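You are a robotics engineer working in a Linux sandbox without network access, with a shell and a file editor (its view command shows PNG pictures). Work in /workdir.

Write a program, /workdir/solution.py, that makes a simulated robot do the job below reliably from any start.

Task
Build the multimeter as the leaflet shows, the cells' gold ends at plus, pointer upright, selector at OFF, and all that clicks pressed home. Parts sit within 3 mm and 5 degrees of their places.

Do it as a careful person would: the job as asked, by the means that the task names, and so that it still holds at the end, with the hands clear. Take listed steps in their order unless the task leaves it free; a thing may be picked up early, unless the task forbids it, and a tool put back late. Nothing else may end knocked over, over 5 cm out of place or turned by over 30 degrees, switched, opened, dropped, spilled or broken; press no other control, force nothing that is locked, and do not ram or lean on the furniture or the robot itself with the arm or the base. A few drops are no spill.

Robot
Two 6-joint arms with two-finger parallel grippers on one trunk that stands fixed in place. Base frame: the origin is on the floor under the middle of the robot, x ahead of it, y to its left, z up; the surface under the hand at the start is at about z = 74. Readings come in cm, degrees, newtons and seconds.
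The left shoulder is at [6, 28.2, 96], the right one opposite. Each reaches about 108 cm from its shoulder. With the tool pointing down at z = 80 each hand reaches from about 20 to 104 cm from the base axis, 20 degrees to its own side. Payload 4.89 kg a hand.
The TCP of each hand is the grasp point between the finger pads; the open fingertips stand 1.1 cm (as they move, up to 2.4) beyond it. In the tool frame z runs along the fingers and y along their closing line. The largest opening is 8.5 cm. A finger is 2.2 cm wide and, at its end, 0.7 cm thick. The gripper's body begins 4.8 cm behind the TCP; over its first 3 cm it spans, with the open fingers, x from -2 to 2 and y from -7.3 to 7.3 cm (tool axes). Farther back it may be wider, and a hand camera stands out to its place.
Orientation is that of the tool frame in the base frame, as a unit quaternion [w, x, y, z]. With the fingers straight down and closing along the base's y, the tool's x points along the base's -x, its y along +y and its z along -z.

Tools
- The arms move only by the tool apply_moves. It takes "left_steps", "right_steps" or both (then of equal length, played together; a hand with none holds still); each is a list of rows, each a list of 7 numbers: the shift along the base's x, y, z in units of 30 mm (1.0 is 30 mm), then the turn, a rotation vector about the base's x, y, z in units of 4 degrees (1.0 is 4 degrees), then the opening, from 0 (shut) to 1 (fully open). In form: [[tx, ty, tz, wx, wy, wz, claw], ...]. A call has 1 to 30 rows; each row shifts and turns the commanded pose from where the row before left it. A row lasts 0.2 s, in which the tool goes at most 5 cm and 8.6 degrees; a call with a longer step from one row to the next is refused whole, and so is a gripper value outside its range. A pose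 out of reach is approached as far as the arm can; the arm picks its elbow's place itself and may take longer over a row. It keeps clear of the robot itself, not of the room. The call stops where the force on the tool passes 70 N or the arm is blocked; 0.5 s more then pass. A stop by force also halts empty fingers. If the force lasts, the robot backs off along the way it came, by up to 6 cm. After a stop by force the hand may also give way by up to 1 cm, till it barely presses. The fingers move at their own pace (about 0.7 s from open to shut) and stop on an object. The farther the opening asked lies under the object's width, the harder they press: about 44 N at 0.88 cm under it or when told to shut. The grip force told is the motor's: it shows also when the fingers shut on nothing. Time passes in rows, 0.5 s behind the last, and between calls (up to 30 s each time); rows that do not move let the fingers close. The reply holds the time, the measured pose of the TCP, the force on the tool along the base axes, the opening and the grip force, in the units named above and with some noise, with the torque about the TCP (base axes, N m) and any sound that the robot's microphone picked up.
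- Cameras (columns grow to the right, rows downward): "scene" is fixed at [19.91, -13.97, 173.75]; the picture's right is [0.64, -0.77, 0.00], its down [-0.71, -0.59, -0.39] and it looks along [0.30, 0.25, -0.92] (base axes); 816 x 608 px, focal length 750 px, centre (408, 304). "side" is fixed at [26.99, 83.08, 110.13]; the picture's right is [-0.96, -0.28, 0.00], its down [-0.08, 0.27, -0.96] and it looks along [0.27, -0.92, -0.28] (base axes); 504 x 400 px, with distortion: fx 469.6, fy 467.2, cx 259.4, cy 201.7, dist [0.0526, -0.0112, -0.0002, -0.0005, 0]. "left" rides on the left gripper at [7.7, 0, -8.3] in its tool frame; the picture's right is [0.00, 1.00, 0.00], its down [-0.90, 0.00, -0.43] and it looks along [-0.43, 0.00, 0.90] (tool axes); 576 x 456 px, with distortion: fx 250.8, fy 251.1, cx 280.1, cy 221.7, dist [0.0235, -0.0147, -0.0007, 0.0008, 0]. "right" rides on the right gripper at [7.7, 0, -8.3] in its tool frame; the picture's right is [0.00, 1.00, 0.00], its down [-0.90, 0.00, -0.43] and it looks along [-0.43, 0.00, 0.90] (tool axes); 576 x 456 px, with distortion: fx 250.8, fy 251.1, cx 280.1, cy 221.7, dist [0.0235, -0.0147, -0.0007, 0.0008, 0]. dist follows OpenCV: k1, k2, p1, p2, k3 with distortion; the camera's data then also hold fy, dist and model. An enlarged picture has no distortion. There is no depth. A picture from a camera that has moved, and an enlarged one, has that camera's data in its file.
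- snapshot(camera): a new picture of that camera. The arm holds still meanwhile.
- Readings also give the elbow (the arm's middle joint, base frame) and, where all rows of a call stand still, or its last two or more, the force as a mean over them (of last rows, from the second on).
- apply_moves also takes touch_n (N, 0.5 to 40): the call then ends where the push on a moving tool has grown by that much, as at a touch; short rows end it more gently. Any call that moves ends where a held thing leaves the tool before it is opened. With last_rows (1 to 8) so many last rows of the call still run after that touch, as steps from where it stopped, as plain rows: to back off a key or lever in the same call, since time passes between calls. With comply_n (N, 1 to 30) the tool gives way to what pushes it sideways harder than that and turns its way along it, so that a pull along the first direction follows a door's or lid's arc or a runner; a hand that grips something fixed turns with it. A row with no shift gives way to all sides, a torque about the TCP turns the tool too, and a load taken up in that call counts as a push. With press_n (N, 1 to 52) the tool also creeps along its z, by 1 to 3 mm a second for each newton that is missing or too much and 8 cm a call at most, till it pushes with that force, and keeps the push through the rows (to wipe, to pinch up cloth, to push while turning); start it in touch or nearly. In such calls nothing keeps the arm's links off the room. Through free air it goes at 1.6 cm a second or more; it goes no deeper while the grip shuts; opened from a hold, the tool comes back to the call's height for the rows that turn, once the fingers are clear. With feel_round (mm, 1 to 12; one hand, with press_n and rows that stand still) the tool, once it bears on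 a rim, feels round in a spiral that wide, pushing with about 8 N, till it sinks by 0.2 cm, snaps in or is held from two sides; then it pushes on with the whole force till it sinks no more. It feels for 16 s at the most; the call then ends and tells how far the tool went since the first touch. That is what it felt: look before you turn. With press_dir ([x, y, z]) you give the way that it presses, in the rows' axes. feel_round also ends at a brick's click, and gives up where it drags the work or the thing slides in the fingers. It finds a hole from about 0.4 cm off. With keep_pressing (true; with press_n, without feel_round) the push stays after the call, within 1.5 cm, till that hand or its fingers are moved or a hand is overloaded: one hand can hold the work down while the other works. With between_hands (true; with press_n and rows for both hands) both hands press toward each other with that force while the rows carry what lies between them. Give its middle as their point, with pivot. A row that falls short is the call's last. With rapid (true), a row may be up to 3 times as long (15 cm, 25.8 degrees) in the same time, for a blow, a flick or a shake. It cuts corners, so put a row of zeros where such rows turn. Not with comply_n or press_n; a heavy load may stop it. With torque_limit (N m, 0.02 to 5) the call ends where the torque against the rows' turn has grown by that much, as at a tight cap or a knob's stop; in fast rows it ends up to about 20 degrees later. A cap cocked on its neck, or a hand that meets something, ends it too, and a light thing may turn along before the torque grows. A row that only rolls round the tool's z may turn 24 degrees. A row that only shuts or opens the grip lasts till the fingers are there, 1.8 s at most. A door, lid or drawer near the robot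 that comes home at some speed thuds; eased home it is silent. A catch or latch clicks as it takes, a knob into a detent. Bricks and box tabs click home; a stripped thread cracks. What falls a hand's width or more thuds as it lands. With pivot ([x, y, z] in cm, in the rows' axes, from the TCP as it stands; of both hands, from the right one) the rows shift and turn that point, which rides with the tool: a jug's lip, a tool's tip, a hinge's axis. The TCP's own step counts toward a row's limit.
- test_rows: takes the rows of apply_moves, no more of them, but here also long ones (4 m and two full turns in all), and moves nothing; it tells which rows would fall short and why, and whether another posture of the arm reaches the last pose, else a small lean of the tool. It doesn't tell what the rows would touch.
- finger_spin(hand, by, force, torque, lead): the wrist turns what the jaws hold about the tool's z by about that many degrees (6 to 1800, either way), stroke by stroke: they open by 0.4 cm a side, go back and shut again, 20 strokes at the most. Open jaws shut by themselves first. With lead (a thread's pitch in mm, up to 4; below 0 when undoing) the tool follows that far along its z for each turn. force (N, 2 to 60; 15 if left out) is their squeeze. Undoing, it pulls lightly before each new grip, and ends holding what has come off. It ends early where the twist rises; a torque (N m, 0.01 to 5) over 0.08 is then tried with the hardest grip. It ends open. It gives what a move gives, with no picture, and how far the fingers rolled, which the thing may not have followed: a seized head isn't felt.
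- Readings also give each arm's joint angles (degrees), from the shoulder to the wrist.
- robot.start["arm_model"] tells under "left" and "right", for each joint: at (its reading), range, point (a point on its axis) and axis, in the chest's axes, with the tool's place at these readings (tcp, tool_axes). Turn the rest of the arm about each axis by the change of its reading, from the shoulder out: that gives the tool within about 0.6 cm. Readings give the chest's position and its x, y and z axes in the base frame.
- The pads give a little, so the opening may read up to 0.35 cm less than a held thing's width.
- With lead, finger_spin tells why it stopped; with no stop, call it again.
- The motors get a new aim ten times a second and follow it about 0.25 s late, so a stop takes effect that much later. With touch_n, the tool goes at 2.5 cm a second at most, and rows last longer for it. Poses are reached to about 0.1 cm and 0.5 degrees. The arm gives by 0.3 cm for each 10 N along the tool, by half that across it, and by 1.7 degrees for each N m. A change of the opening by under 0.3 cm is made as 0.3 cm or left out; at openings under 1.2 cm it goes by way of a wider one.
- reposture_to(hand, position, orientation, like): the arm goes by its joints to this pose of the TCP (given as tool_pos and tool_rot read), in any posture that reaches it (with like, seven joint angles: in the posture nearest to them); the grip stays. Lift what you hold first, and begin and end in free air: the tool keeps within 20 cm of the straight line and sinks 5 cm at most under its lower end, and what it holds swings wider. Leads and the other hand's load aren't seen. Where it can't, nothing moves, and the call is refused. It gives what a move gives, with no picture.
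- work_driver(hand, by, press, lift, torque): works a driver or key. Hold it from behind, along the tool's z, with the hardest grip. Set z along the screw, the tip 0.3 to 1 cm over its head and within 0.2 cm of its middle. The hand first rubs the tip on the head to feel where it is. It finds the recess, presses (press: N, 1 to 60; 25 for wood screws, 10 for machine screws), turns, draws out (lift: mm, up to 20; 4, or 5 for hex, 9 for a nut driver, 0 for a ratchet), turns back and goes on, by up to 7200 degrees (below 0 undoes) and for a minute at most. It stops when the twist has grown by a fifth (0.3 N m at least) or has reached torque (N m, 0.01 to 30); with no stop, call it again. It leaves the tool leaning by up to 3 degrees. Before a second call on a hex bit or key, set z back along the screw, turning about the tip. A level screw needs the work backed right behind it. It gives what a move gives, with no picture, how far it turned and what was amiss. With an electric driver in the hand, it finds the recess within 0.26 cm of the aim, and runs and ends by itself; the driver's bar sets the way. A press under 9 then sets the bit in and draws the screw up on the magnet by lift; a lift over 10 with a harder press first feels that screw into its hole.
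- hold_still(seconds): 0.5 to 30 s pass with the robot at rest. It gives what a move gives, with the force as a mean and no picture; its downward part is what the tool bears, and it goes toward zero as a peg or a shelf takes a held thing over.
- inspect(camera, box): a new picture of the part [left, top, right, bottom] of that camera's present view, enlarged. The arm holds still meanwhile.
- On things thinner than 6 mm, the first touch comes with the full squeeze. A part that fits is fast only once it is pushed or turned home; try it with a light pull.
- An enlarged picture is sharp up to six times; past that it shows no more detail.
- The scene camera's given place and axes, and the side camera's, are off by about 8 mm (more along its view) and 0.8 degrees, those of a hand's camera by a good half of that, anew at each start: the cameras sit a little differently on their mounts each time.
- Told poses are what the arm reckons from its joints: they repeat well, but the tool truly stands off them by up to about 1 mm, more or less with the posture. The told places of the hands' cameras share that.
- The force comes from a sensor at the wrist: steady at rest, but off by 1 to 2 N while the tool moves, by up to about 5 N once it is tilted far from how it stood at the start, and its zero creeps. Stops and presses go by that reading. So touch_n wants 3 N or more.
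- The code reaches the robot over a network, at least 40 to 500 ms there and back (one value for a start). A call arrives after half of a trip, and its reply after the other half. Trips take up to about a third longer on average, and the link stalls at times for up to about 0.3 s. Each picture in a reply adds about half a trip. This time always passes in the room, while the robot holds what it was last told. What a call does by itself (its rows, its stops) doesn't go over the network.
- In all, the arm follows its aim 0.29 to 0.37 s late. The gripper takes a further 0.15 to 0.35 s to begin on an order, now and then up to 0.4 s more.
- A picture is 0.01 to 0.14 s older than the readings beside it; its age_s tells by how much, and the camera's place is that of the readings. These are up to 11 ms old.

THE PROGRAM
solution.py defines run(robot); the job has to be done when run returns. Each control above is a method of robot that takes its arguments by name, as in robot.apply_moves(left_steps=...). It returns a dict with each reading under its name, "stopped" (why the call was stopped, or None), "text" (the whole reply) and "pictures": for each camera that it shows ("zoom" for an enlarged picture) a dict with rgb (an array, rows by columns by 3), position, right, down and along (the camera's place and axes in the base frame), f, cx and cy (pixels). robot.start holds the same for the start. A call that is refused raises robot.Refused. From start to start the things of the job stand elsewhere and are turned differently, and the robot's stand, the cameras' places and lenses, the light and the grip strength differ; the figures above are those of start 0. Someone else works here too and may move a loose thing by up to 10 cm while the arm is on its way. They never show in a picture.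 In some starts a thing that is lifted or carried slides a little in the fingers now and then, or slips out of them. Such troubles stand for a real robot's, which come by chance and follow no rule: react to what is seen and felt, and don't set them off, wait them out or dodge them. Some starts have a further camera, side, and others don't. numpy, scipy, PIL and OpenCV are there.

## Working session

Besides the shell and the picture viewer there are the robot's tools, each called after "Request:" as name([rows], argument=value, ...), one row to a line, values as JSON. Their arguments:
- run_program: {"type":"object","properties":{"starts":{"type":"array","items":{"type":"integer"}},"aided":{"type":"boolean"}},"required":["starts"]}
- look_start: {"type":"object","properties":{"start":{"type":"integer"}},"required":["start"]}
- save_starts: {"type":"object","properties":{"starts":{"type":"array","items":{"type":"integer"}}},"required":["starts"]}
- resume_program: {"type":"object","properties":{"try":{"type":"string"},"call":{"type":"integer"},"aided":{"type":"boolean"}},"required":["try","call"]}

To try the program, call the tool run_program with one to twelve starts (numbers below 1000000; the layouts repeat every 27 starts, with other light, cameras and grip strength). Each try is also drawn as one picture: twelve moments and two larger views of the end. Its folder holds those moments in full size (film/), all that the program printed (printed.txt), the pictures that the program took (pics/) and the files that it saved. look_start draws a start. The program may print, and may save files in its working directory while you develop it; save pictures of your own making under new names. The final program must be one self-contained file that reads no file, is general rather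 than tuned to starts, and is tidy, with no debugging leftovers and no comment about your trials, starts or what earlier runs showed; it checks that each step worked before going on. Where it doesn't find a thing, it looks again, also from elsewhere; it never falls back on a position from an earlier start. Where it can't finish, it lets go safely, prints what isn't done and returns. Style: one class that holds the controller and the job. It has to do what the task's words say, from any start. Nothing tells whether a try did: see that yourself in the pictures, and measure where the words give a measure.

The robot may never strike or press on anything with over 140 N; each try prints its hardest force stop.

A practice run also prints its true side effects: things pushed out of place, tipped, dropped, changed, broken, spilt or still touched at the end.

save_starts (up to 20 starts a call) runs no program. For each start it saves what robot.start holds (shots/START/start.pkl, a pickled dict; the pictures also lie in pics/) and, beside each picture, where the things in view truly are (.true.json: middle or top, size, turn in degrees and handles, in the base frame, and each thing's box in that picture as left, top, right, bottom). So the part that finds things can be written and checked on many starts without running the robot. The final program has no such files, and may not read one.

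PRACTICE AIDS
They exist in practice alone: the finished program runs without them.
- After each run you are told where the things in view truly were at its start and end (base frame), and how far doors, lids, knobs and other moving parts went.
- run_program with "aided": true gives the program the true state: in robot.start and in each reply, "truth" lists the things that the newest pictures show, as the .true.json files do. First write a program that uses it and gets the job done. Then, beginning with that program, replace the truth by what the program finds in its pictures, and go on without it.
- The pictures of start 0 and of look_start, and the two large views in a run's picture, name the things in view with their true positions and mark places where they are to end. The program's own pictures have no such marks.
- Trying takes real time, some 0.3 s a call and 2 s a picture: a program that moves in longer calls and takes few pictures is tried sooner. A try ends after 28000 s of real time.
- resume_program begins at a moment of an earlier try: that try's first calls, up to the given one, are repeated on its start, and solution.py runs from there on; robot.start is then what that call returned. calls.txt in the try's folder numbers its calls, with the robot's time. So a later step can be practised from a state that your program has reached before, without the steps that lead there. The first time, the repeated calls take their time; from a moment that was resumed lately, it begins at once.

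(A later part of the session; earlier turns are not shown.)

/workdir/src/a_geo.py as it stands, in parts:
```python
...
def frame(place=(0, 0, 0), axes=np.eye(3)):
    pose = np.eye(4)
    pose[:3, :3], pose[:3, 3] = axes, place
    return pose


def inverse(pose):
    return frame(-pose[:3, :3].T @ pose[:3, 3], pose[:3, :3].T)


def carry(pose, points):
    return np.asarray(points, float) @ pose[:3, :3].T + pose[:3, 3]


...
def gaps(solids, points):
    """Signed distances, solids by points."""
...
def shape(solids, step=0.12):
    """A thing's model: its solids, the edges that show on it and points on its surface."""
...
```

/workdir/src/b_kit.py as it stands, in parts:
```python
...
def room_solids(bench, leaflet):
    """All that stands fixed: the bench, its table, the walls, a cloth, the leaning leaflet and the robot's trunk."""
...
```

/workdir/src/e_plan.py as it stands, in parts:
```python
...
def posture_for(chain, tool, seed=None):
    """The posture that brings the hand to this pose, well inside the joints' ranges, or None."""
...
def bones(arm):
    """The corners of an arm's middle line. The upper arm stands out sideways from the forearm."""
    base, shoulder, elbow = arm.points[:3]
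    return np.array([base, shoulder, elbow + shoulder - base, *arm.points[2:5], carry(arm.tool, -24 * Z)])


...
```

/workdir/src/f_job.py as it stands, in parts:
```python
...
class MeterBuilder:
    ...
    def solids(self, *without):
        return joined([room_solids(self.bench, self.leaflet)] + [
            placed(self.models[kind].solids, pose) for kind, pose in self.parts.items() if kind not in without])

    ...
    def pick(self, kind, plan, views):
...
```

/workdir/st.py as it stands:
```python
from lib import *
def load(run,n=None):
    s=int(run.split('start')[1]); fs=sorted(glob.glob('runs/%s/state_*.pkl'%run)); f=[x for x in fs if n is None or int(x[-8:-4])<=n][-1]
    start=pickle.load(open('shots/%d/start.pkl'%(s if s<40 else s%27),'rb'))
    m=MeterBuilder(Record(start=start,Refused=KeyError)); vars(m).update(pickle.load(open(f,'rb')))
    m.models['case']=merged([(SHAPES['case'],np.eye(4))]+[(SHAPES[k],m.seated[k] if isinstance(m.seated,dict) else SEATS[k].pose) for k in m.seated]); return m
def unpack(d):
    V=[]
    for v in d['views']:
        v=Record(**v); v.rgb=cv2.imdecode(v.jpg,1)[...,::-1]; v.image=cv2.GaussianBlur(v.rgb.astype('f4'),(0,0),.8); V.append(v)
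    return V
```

View /workdir/v/a.png

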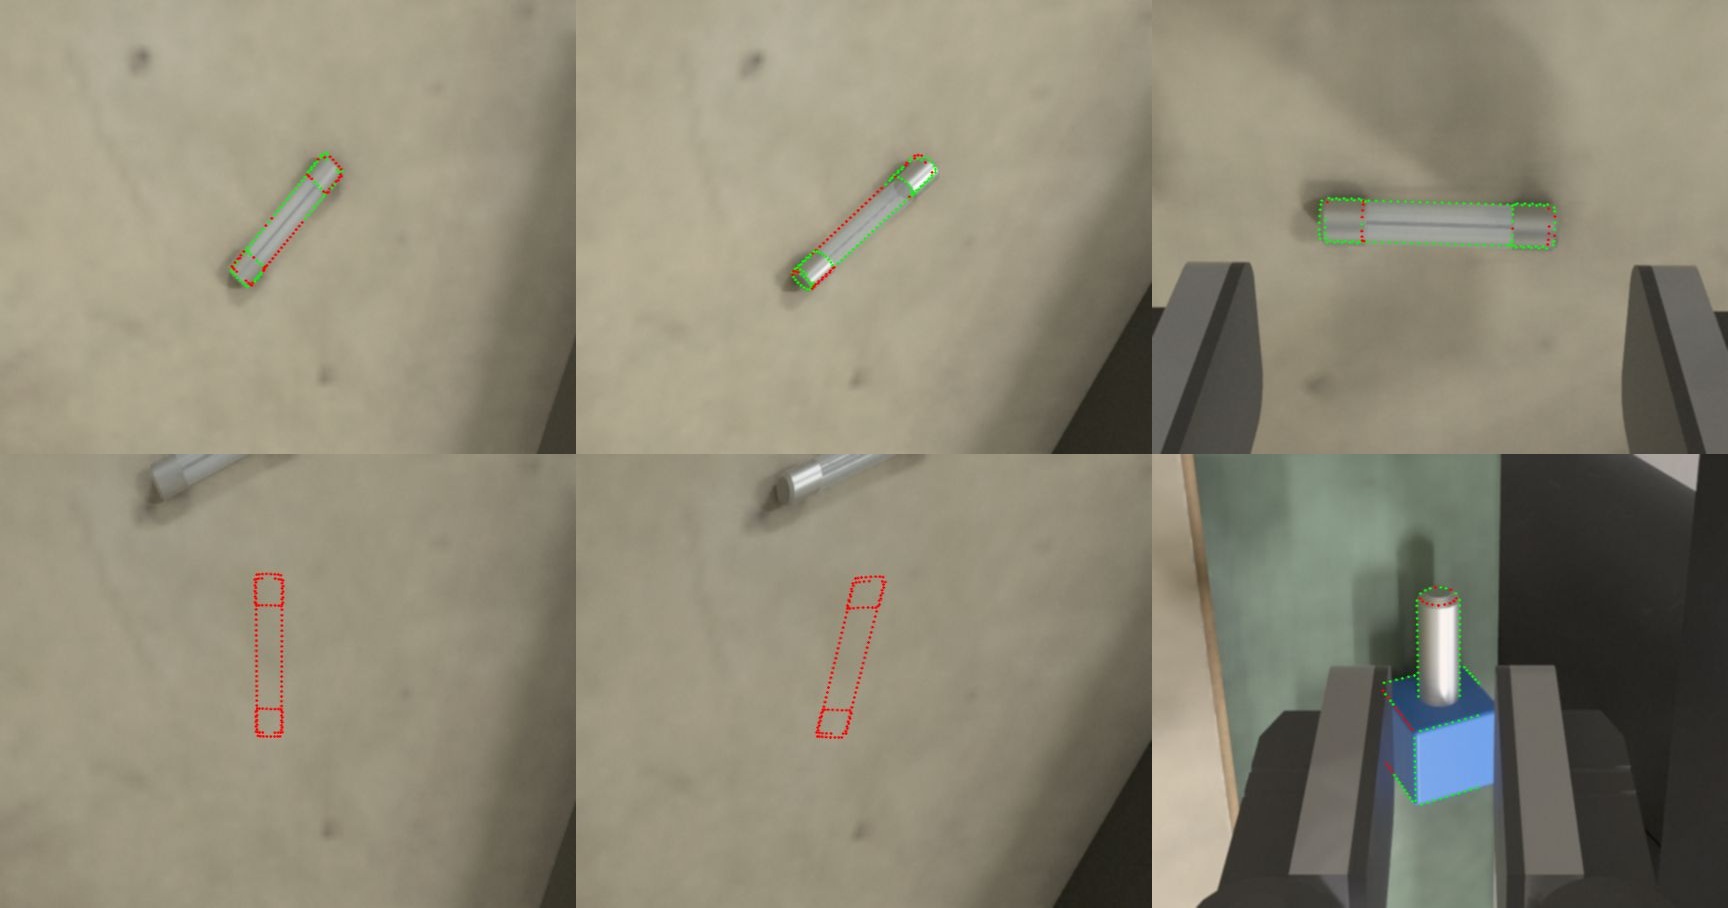

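```bash
cd /workdir; sed -n 404,420p runs/022_start23/log.txt | cut -c1-200; cat > t20.py <<'E'
from st import *
m=load('022_start23',769); print(m.bench, m.leaflet)
d=pickle.load(open(sorted(glob.glob('runs/022_start23/076*pick.pkl'))[-1],'rb'))
T=d['tools']['right']; print(T)
goal=frame((49.46,-23.47,77.46),T[:3,:3]); a=posture_for(m.hands['right'].chain,goal); print(a.angles); print(bones(a)); print(carry(inverse(m.bench),bones(a)))
S=m.solids('black_jack'); c=bones(a); sp=np.linspace(c[:-1],c[1:],6,axis=1).reshape(-1,3); g=gaps(S,sp); print(g.min(0).reshape(-1,6)); k=g.min(1).argsort()[:4]; print(S.centre[k],S.half[k])
E
python3 t20.py
```

```text
#749   push red_jack tips 26 -0.08 -> -0.10 CLICK
#753      l [53.21, 3.77, 83.39] F[0.8, 0.3, -0.7] w5.0/0.1 
#755   fit sight [[ 0.01 -0.11  0.04] [-0.  -0.  -0.1] m0.90 n617] [[ 0.05 -0.12 -0.17] [-0.3 -2.5 -0. ] m0.90 n160] off seat [ 0.04  0.   -0.03] [ 0.  -2.4  0. ]
#755   truth red_jack err [ 0.01 -0.05  0.01] tilt 2 vs 0 in case [4.64 1.32 3.81]
#755 ===== black_jack t 1390.5 cpu 147
#763   close black_jack moved [ 0.03  0.04 -0.  ] tilt 90 merit 0.88 match 0.95  
#763   truth black_jack err [-0.04  0.04  0.03] tilt 90 vs 90 in case [-23.59   2.53   0.63]
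#763   plan S2.1 right lean 60/30 gap 0.20/0.15 w1.40 tip [ 0.43 -0.    1.21]
#767   fit pick [[-0.03 -0.07  0.01] [ 0.  -0.   0.3] m0.50 n98]
#767   fit pick [[-0.01 -0.01  0.04] [-0.1  0.   0.2] m0.74 n247]
#769     {'touch_n': 5} r [49.46, -23.47, 77.46] F[0.5, 0.4, 0.5] w2.63/0.0 ['the right forearm leant on something, up to 59 N', 'hardest press of base, trunk or arm so far: 58 N']
#770      r [49.27, -23.48, 78.83] F[1.2, 1.7, -0.2] w1.4/13.4 ['the right forearm leant on something, up to 82 N', 'hardest press of base, trunk or arm so far: 82 N', 'stops so far: 1', 'stopped in r
#771      r [49.29, -23.47, 80.8] F[0.6, 1.0, 0.1] w1.4/16.4 ['hardest press of base, trunk or arm so far: 82 N', 'stops so far: 1']
#773      r [53.87, -3.0, 84.25] F[0.5, 0.3, 0.2] w1.4/16.0 ['hardest press of base, trunk or arm so far: 82 N', 'stops so far: 1']
#774      r [56.11, 6.88, 84.25] F[-1.1, -0.6, 0.4] w1.4/16.2 ['hardest press of base, trunk or arm so far: 82 N', 'stops so far: 1']
#775     {'touch_n': 5} r [56.07, 6.91, 82.61] F[-1.0, 0.0, 0.6] w1.4/15.6 ['hardest press of base, trunk or arm so far: 82 N', 'stops so far: 1']
#777      l [47.84, 26.1, 90.12] F[1.7, 0.2, -1.3] w8.5/0.0 ['hardest press of base, trunk or arm so far: 82 N', 'stops so far: 1']
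[[ 0.02   1.    -0.    48.684]
 [-1.     0.02  -0.    -0.452]
 [-0.     0.     1.    74.942]
 [ 0.     0.     0.     1.   ]] [[ 0.017  1.     0.    67.5  ]
 [-1.     0.017  0.    -0.5  ]
 [ 0.     0.     1.    74.   ]
 [ 0.     0.     0.     1.   ]]
[[  0.467  -0.367   0.804  49.24 ]
 [ -0.185  -0.93   -0.317 -23.42 ]
 [  0.865  -0.     -0.502  79.23 ]
 [  0.      0.      0.      1.   ]]
[  25.353   55.143  137.315  242.134  129.138 -151.783]
[[  6.    -41.98   96.01 ]
 [  0.093 -29.504  96.01 ]
 [ 31.309 -13.94  120.301]
 [ 37.216 -26.416 120.301]
 [ 29.577 -30.035  82.022]
 [ 24.135 -18.558  82.017]
 [ 30.156 -15.844  89.535]]
[[ 40.645 -43.526  21.068]
 [ 28.051 -49.176  21.068]
 [ 13.129 -17.648  45.359]
 [ 25.724 -11.998  45.359]
 [ 29.186 -19.709   7.08 ]
 [ 17.6   -24.915   7.075]
 [ 15.01  -18.839  14.594]]
[[16.01  16.01  16.01  16.01  16.01  16.01 ]
 [16.01  20.868 25.726 30.714 34.595 39.151]
 [39.151 41.127 43.182 40.814 38.295 35.776]
 [35.776 35.084 27.555 20.109 13.081  7.083]
 [ 7.083  7.188  7.439  7.822  7.976  8.027]
 [ 8.027  9.479 10.515 11.633 12.575 13.741]]
[[ 45.685  -0.513  74.492]
 [ 45.685  -0.513  71.937]
 [ 33.72  -26.764  75.592]
 [ 33.575 -19.69   75.067]] [[33.    16.5    0.45 ]
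 [33.    16.5    2.995]
 [ 0.9    0.9    0.55 ]
 [ 8.625  1.37   0.225]]
```

View /workdir/runs/022_start23/film.png

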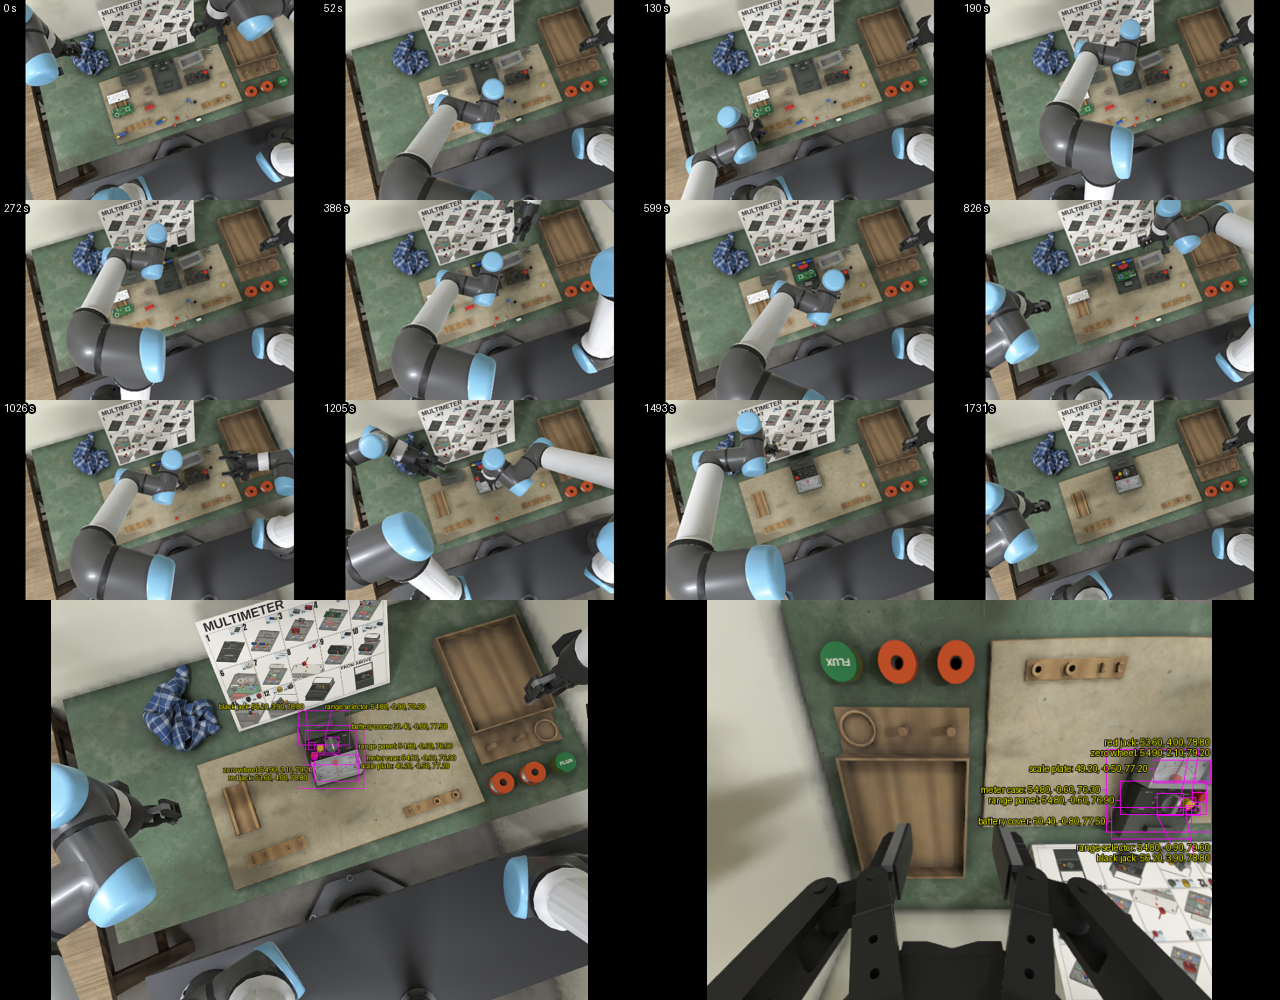

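```bash
cd /workdir; cat > t20.py <<'E'
from st import *
import re
R=[]
for run in sorted(glob.glob('runs/02[0-2]_*'))+sorted(glob.glob('runs/019_*')):
    run=run[5:]
    try: m=load(run)
    except Exception as e: continue
    log=open('runs/%s/log.txt'%run).read()
    for f in sorted(glob.glob('runs/%s/*pick.pkl'%run)):
        d=pickle.load(open(f,'rb')); n=int(f.split('/')[-1][:4]); side=d['views'][0]['side']; T=d['tools'][side]
        mm=re.search(r"#(%d|%d) +\{'touch_n': 5\} . \[([^\]]*)\]"%(n+2,n+3),log)
        if not mm: continue
        p=np.array(eval(mm.group(2))); a=posture_for(m.hands[side].chain,frame(p,T[:3,:3]))
        if a is None: continue
        S=room_solids(d['bench'],d['leaflet']); c=bones(a); g=gaps(S,c[4:]); R.append((g.min(),run,n,d['kind'],g.min(0),c[4:,2]-d['bench'][2,3], np.sort(g[:,0])[:4]))
for r in sorted(R,key=lambda r:r[0])[:12]: print(r[1:])
E
python3 t20.py
```

```text
('022_start23', 767, 'black_jack', array([ 7.083,  8.027, 13.741], dtype=float32), array([ 7.08 ,  7.075, 14.594]), array([7.083, 7.093, 7.331, 7.485], dtype=float32))
('022_start3', 340, 'trimmer', array([ 9.076, 18.476,  8.625], dtype=float32), array([27.161, 27.156, 21.179]), array([ 9.076, 23.509, 24.71 , 25.602], dtype=float32))
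('022_start8', 460, 'rotor', array([ 9.569, 21.924, 19.706], dtype=float32), array([26.32 , 26.32 , 25.344]), array([ 9.569, 23.259, 23.555, 23.733], dtype=float32))
('022_start4', 140, 'movement', array([16.5  , 19.415, 10.142], dtype=float32), array([26.467, 26.467, 24.284]), array([16.5  , 23.585, 26.467, 26.477], dtype=float32))
('022_start13', 364, 'buzzer', array([10.282, 18.998, 19.927], dtype=float32), array([22.516, 22.517, 23.793]), array([10.282, 19.013, 19.283, 20.774], dtype=float32))
('022_start12', 778, 'red_jack', array([14.149, 11.322, 10.372], dtype=float32), array([16.391, 16.391, 14.454]), array([14.149, 17.144, 17.153, 17.299], dtype=float32))
('022_start12', 860, 'red_jack', array([10.625, 10.594, 18.179], dtype=float32), array([11.768, 11.767, 18.179]), array([10.625, 10.649, 10.975, 10.978], dtype=float32))
('022_start4', 779, 'black_jack', array([11.203, 23.575, 19.39 ], dtype=float32), array([26.262, 26.262, 25.333]), array([11.203, 23.625, 23.695, 24.189], dtype=float32))
('022_start9', 133, 'movement', array([14.096, 12.036, 19.602], dtype=float32), array([14.982, 14.979, 21.228]), array([14.096, 14.165, 14.835, 14.982], dtype=float32))
('022_start12', 878, 'red_jack', array([17.323, 19.076, 12.176], dtype=float32), array([21.258, 21.259, 14.216]), array([17.323, 19.655, 20.266, 20.895], dtype=float32))
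('022_start22', 724, 'red_jack', array([18.229, 14.628, 12.921], dtype=float32), array([19.373, 19.371, 14.318]), array([18.229, 18.236, 18.275, 18.282], dtype=float32))
('022_start19', 139, 'movement', array([19.614, 22.575, 13.011], dtype=float32), array([27.758, 27.756, 21.182]), array([19.614, 26.423, 26.733, 26.917], dtype=float32))
```

```bash
cd /workdir; cat > mm.py <<'E'
import cv2,numpy as np,sys,glob
ims=[]
for a in sys.argv[1:]:
    r,n=a.split(':'); run,s=r.split('_') if '_' in r else ('022',r)
    for f in sorted(glob.glob('runs/%s_start%s/%04d_*.jpg'%(run,s,int(n)))):
        im=cv2.imread(f); 
        for k in range(0,im.shape[1],576):
            t=im[:,k:k+576].copy(); cv2.putText(t,a+' '+f.split('_',2)[-1][:-4],(4,18),0,.6,(255,255,0),2); ims.append(t)
ims=[cv2.resize(i,(432,340),interpolation=cv2.INTER_AREA) for i in ims]; ims+=[ims[0]*0]*(-len(ims)%4); cv2.imwrite('v/a.png',np.vstack([np.hstack(ims[i:i+4]) for i in range(0,len(ims),4)]))
E
grep -A22 "===== pointer" runs/022_start0/log.txt | cut -c1-170 | grep -v "^#[0-9]* *[lr] \[" | head -40; ls runs/022_start0/*pointer*jpg runs/022_start12/*pointer*jpg | head -30
```

```text
#513 ===== pointer t 907.6 cpu 145
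#521   close pointer moved [-0.02  0.32 -0.  ] tilt 180 merit 0.88 match 0.85  
#521   plan R2.3 left lean 30/45 gap 0.24/0.26 w1.30 tip [-0.36  0.62  0.15]
#524   fit pick [[ 0.03 -0.04 -0.  ] [0. 0. 1.] m0.68 n88]
#524   fit pick [[ 0.03 -0.04 -0.03] [0.1 0.1 1.2] m0.74 n251]
#526     {'touch_n': 5} l [41.7, 15.67, 77.75] F[2.0, -0.3, 1.3] w2.52/0.1 
#531     {'touch_n': 5} l [52.95, 17.9, 78.88] F[1.1, -0.3, 3.0] w1.27/17.5 ['stopped in row 10 (left hand): TOUCH']
#532     {'touch_n': 5} l [52.82, 17.89, 78.86] F[1.5, -0.1, 2.9] w1.27/17.7 ['stopped in row 4 (left hand): TOUCH']
#540   close pointer moved [ 1.55 -3.72 -1.3 ] tilt 0 merit 0.40 match 0.33  NOT THERE
#546   close pointer moved [ 0.19 -2.17 -1.21] tilt 10 merit 0.77 match 0.82 LEANS 
#546   plan S0.3 left lean 10/0 gap 0.27/0.26 w1.30 tip [0.   0.   0.16]
#549   fit pick [[-0.04 -0.02 -0.  ] [-0.   0.1  0.1] m0.55 n83]
#549   fit pick [[-0.04 -0.02  0.02] [0.  0.1 0.1] m0.73 n283]
#551     {'touch_n': 5} l [53.28, 13.8, 77.79] F[-0.3, -0.2, 0.9] w2.52/0.1 
#552   TROUBLE pointer the fingers did not close on the part ['pick']
#553 ===== pointer t 974.8 cpu 150
#559   close pointer moved [ 1.67 -1.81 -0.12] tilt 0 merit 0.36 match 0.30  NOT THERE
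#565   close pointer moved [ 1.12 -3.55  0.38] tilt 90 merit 0.76 match 0.62  
#565   TROUBLE pointer no grip was found ['plan', 'plan']
#565 ===== pointer t 986.5 cpu 153
#571   close pointer moved [0.04 0.04 0.22] tilt 90 merit 0.88 match 0.83  
#571   TROUBLE pointer no grip was found ['plan', 'plan']
#571 ===== pointer t 993.5 cpu 155
#577   close pointer moved [-0.03 -0.01 -0.01] tilt 90 merit 0.91 match 0.87  
#577   TROUBLE pointer no grip was found ['plan', 'plan']
#577 ===== pointer t 1001.5 cpu 157
#583   close pointer moved [-0.    0.04 -0.  ] tilt 90 merit 0.90 match 0.87  
#583   TROUBLE pointer no grip was found ['plan', 'plan']
#583 ===== pointer t 1008.9 cpu 160
#589   close pointer moved [ 0.02 -0.02 -0.  ] tilt 90 merit 0.90 match 0.89  
#589   TROUBLE pointer no grip was found ['plan', 'plan']
#589 ===== pointer t 1016.8 cpu 163
#595   close pointer moved [ 0.    0.01 -0.  ] tilt 90 merit 0.90 match 0.86  
#595   TROUBLE pointer no grip was found ['plan', 'plan']
#597 END seated 10 t 1031.4
runs/022_start0/0521_pointer_close.jpg
runs/022_start0/0524_pointer_pick.jpg
runs/022_start0/0540_pointer_close.jpg
runs/022_start0/0546_pointer_close.jpg
runs/022_start0/0549_pointer_pick.jpg
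runs/022_start0/0559_pointer_close.jpg
runs/022_start0/0565_pointer_close.jpg
runs/022_start0/0571_pointer_close.jpg
runs/022_start0/0577_pointer_close.jpg
runs/022_start0/0583_pointer_close.jpg
runs/022_start0/0589_pointer_close.jpg
runs/022_start0/0595_pointer_close.jpg
runs/022_start12/0536_pointer_close.jpg
runs/022_start12/0539_pointer_pick.jpg
runs/022_start12/0554_pointer_close.jpg
runs/022_start12/0560_pointer_close.jpg
runs/022_start12/0563_pointer_pick.jpg
runs/022_start12/0574_pointer_close.jpg
runs/022_start12/0577_pointer_pick.jpg
runs/022_start12/0592_pointer_close.jpg
runs/022_start12/0597_pointer_pick.jpg
runs/022_start12/0608_pointer_sight.jpg
runs/022_start12/0614_pointer_sight.jpg
runs/022_start12/0627_pointer_sight.jpg
```

```bash
cd /workdir; python3 mm.py 0:521 0:524 0:549 0:540 0:546 0:565 12:536 12:539 12:563 12:560 12:574 12:577 12:597; grep -A42 "===== pointer" runs/022_start12/log.txt | cut -c1-170 | grep "close\|plan\|TROU" | head -14
```

```text
#536   close pointer moved [ 0.02 -0.09  0.11] tilt 179 merit 0.77 match 0.95 LEANS 
#536   plan R2.1 left lean 50/25 gap 0.24/1.81 w1.30 tip [-0.35  0.61 -0.1 ]
#554   close pointer moved [ 2.14 -3.85 -1.31] tilt 0 merit 0.34 match 0.25  NOT THERE
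#560   close pointer moved [ 0.77 -3.3  -1.31] tilt 0 merit 0.65 match 0.65  
#560   plan S0.3 left lean 0/0 gap 0.35/0.33 w1.30 tip [-0.    0.    0.31]
#566   TROUBLE pointer the fingers did not close on the part ['pick']
#574   close pointer moved [ 0.19 -0.29  0.35] tilt 90 merit 0.74 match 0.71  
#574   plan R1.7 left lean 5/66 gap 0.21/0.57 w1.30 tip [ 0.35 -0.    1.56]
#592   close pointer moved [ 0.08 -0.03 -0.17] tilt 0 merit 0.98 match 0.98  
#592   plan S0.3 right lean 0/0 gap 0.32/0.36 w1.30 tip [-0.05 -0.09  0.31]
#635   close panel moved [ 0.07  0.03 -0.03] tilt 0 merit 0.92 match 0.94  
#635   plan S0.2 right lean 0/0 gap 1.91/0.20 w5.20 tip [ 1.8  -0.    2.28]
```

View /workdir/v/a.png

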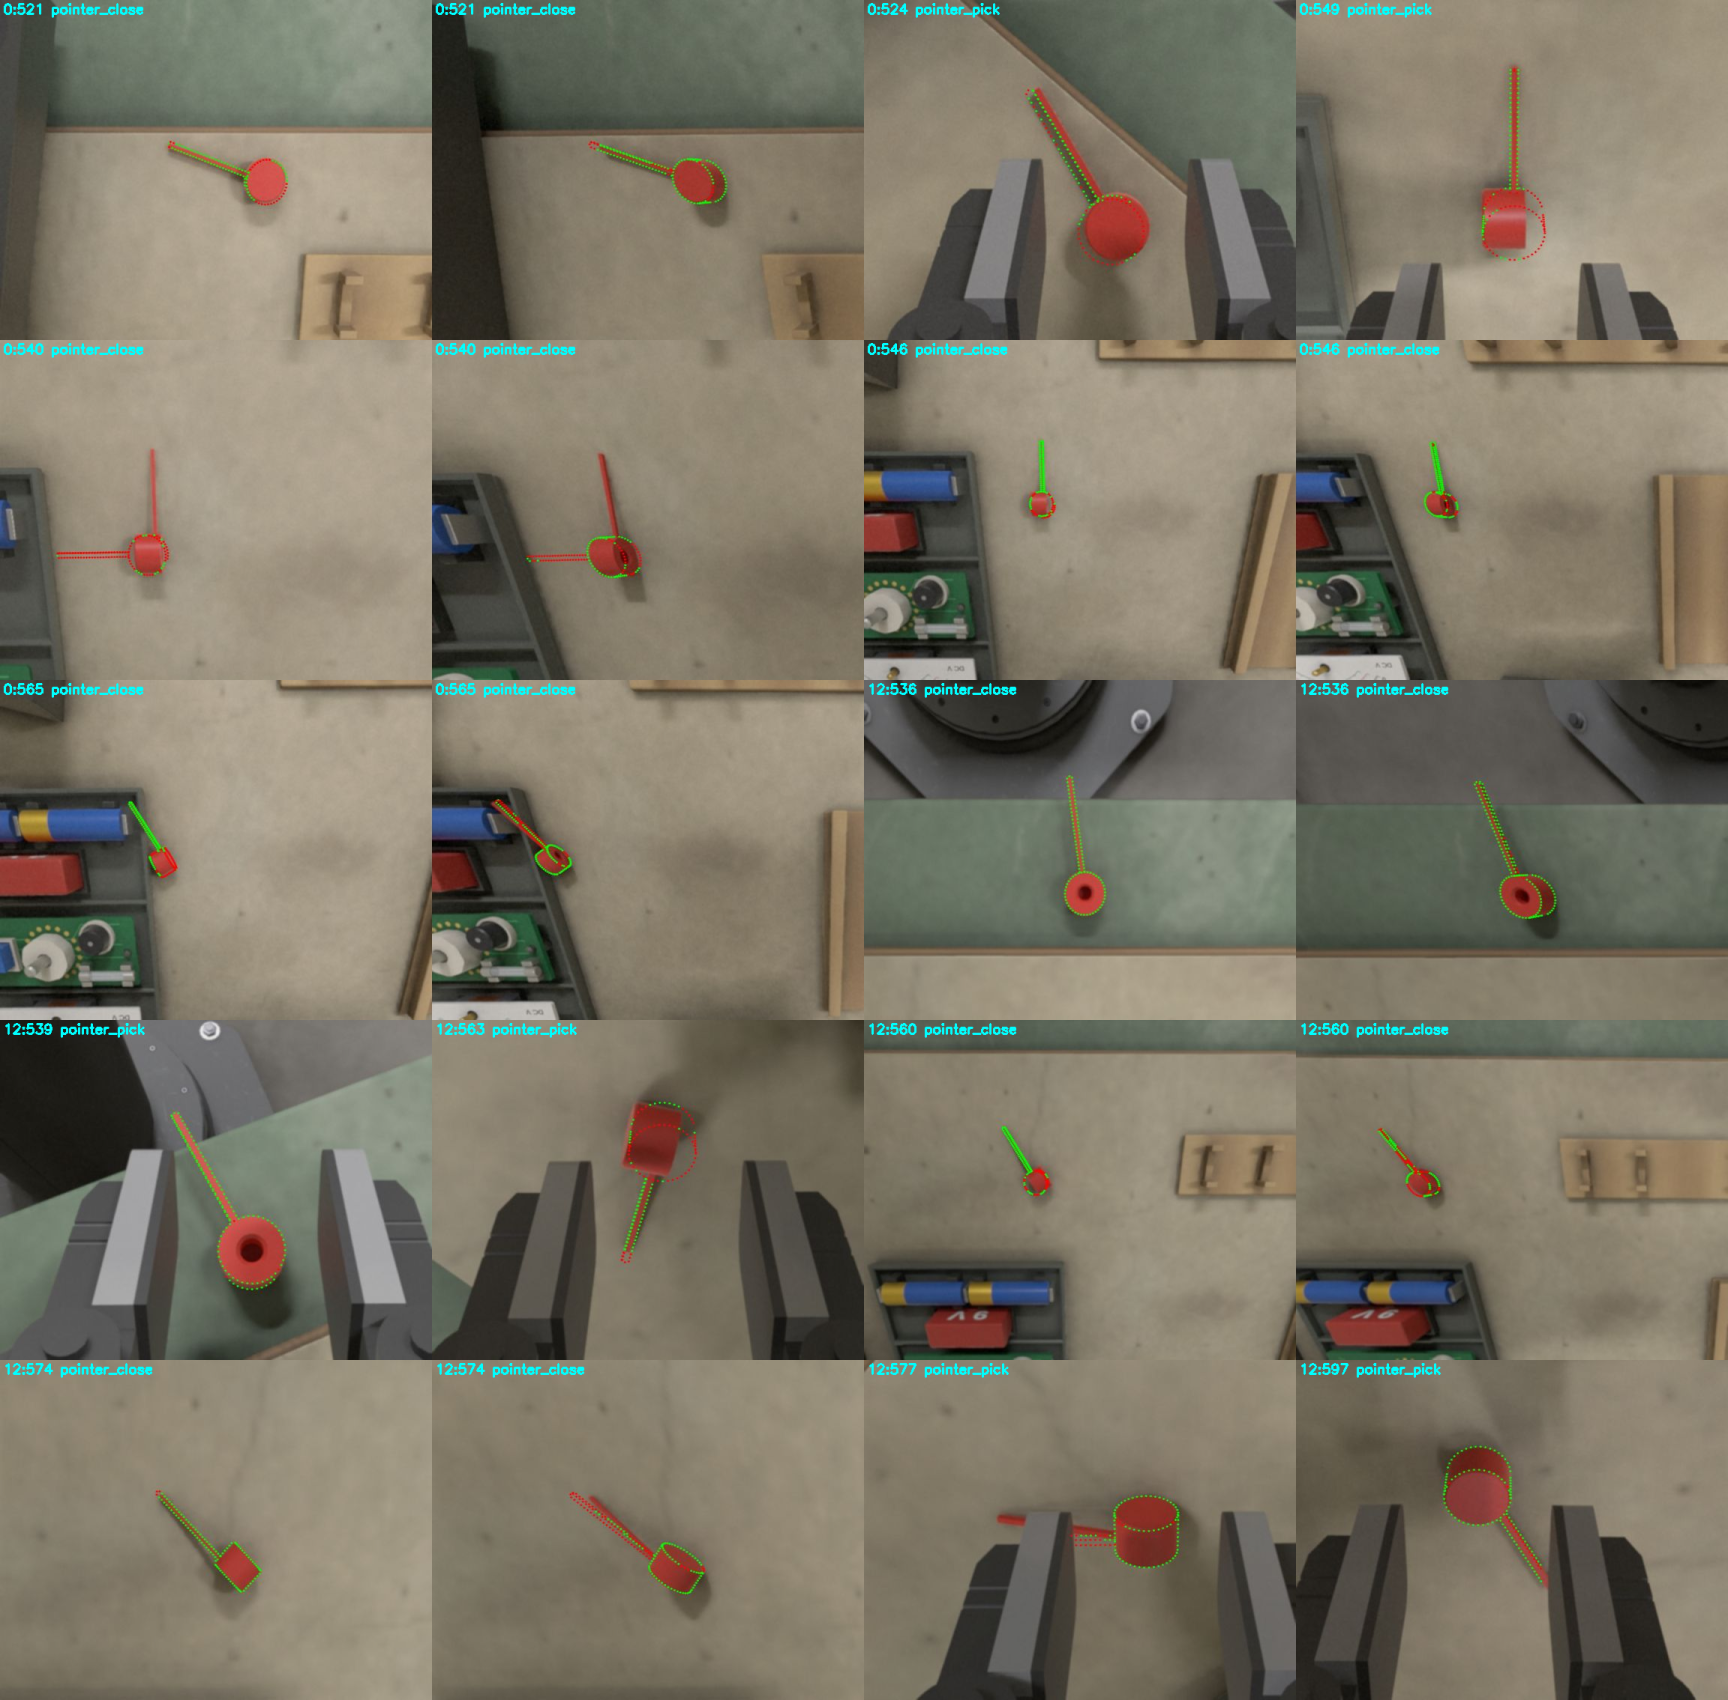

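```bash
cd /workdir; f(){ awk -v a=$2 -v b=$3 '{n=substr($1,2)+0} n>=a&&n<=b' runs/022_start$1/log.txt | grep -v "^#[0-9]* *[lr] \[" | grep "${4:-close\|plan\|TROU\|STOCK\|truth\|push}" | cut -c1-${5:-150}; }; declare -f f > f.sh; head -12 runs/022_start12/log.txt | grep "ready\|truth" | cut -c1-170; f 12 760 900; echo; f 19 840 900; echo; f 21 70 170; echo; f 3 80 140
```

```text
#35 ready; bench [49.04 -1.   74.93] missing ['black_jack']
#35   truth case err [ 0.01 -0.26  0.02] tilt 0 vs 0 in case [-0.26 -0.01  1.43]
#35   truth red_jack err [-2.66 17.93  0.92] tilt 90 vs 90 in case [33.79 -9.1  -0.17]
#41   truth first_cell err [-0.05 -0.05  0.06] tilt 90 vs 0 in case [-19.85 -18.43   0.72]
#760   push cover tips 26 -0.02 -> -0.03 CLICK
#766   truth cover err [ 0.13  0.04 -0.03] tilt 0 vs 0 in case [ 0.04 -5.69  2.55]
#775   close red_jack moved [0.12 0.18 0.  ] tilt 90 merit 0.71 match 0.89  
#775   plan S2.1 right lean 60/30 gap 0.16/0.26 w1.40 tip [ 0.43 -0.    1.21]
#801   push red_jack tips 14 -0.06 -> -0.09 
#802   push red_jack tips 26 -0.09 -> -0.10 
#803   push red_jack tips 38 -0.10 -> -0.13 
#804   push red_jack tips 52 -0.13 -> -0.15 
#810   TROUBLE red_jack the part does not go home []
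#819   close red_jack moved [ 0.07 -0.02 -0.08] tilt 1 merit 0.45 match 0.98 LEANS NOT THERE
#825   close red_jack moved [ 0.06 -0.04 -0.02] tilt 1 merit 0.47 match 0.98 LEANS 
#837   push red_jack tips 14 -0.05 -> -0.07 
#838   push red_jack tips 26 -0.07 -> -0.10 
#839   push red_jack tips 38 -0.10 -> -0.10 
#840   push red_jack tips 52 -0.10 -> -0.11 
#846   TROUBLE red_jack the part does not go home []
#856   close red_jack moved [0.01 0.07 0.72] tilt 180 merit 0.49 match 0.75  
#856   plan R2.3 right lean 60/15 gap 0.32/0.20 w1.40 tip [-0.57  0.    0.65]
#875   close red_jack moved [-0.3   0.4  -0.17] tilt 90 merit 0.67 match 0.92  
#875   plan S2.1 right lean 60/30 gap 0.16/0.25 w1.40 tip [ 0.43 -0.    1.21]

#843   push wheel held 10 1.00 -> 0.99 
#851   push wheel held 10 1.06 -> 1.00 
#862   push wheel held 10 1.01 -> 0.93 
#873   push wheel held 10 1.00 -> 0.97 
#875   TROUBLE wheel the part does not go in ['insert']
#891   close wheel moved [ 0.11  0.05 -0.07] tilt 0 merit 0.90 match 0.97  
#891   truth wheel err [ 0.01 -0.    0.05] tilt 0 vs 180 in case [ 10.15 -23.27  -0.27]
#891   plan S0.1 left lean 0/0 gap 0.36/0.31 w1.70 tip [-0.2   0.    0.36]

#70   push first_cell tips 26 -0.01 -> -0.02 CLICK
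#76   truth first_cell err [ 0.07 -0.07  0.09] tilt 90 vs 1 in case [-2.78 -6.91  1.43]
#84   close second_cell moved [0.8  0.88 1.04] tilt 90 merit 0.15 match 0.48  NOT THERE
#90   close second_cell moved [4.29 4.44 2.01] tilt 110 merit 0.78 match 0.64 LEANS 
#90   TROUBLE second_cell no grip was found ['plan', 'plan']
#96   close second_cell moved [1.   0.31 2.96] tilt 90 merit 0.73 match 0.70  
#96   plan S2.4 left lean 10/10 gap 0.20/0.05 w1.45 tip [-0.05  0.   -1.73]
#102   TROUBLE second_cell the fingers did not close on the part ['pick']
#109   close second_cell moved [ 0.02 -0.    0.  ] tilt 95 merit 0.67 match 0.61 LEANS 
#109   plan S3.0 left lean 16/10 gap 0.27/0.05 w1.45 tip [-0.05  0.   -1.73]
#115   TROUBLE second_cell the fingers did not close on the part ['pick']
#122   close second_cell moved [-0.04 -0.15 -0.05] tilt 93 merit 0.69 match 0.75 LEANS 
#122   plan S3.0 left lean 49/50 gap 0.13/0.13 w1.45 tip [-0.47  0.   -0.61]
#128   TROUBLE second_cell the fingers did not close on the part ['pick']
#136   close second_cell moved [ 0.02 -0.04 -0.05] tilt 92 merit 0.74 match 0.72 LEANS 
#136   plan S3.5 left lean 49/50 gap 0.10/0.13 w1.45 tip [-0.47  0.   -0.61]
#143   TROUBLE second_cell the fingers did not close on the part ['pick']
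#151   close second_cell moved [0.01 0.03 0.05] tilt 93 merit 0.70 match 0.74 LEANS 
#151   plan S3.6 left lean 16/10 gap 0.14/0.05 w1.45 tip [-0.05  0.   -1.73]
#157   TROUBLE second_cell the fingers did not close on the part ['pick']
#164   close second_cell moved [0.26 0.09 1.59] tilt 90 merit 0.57 match 0.60  
#164   plan S2.1 left lean 42/40 gap 0.30/0.13 w1.45 tip [ 0.34 -0.   -0.34]
#167   TROUBLE second_cell the part is not where it was ['pick']

#85   close second_cell moved [ 0.47  1.38 -0.18] tilt 113 merit 0.38 match 0.53 LEANS NOT THERE
#91   close second_cell moved [3.15 0.78 5.55] tilt 90 merit 0.10 match 0.33  NOT THERE
#105   STOCK [] moved {}
#113   close second_cell moved [0.49 0.09 1.69] tilt 90 merit 0.27 match 0.40  NOT THERE
#127   STOCK [] moved {}
#135   close second_cell moved [0.04 0.07 0.01] tilt 90 merit 0.55 match 0.97  
#135   truth second_cell err [ 0.05 -0.04  0.06] tilt 90 vs 158 in case [-16.31 -23.91  -0.2 ]
#135   plan S0.7 left lean 10/10 gap 0.39/0.26 w1.45 tip [-0.16  0.   -0.02]
```

```bash
cd /workdir; python3 mm.py 12:775 19:891 21:84 21:90 21:96 3:85 3:113 3:135 8:638 8:666
```

```text
(no output)
```

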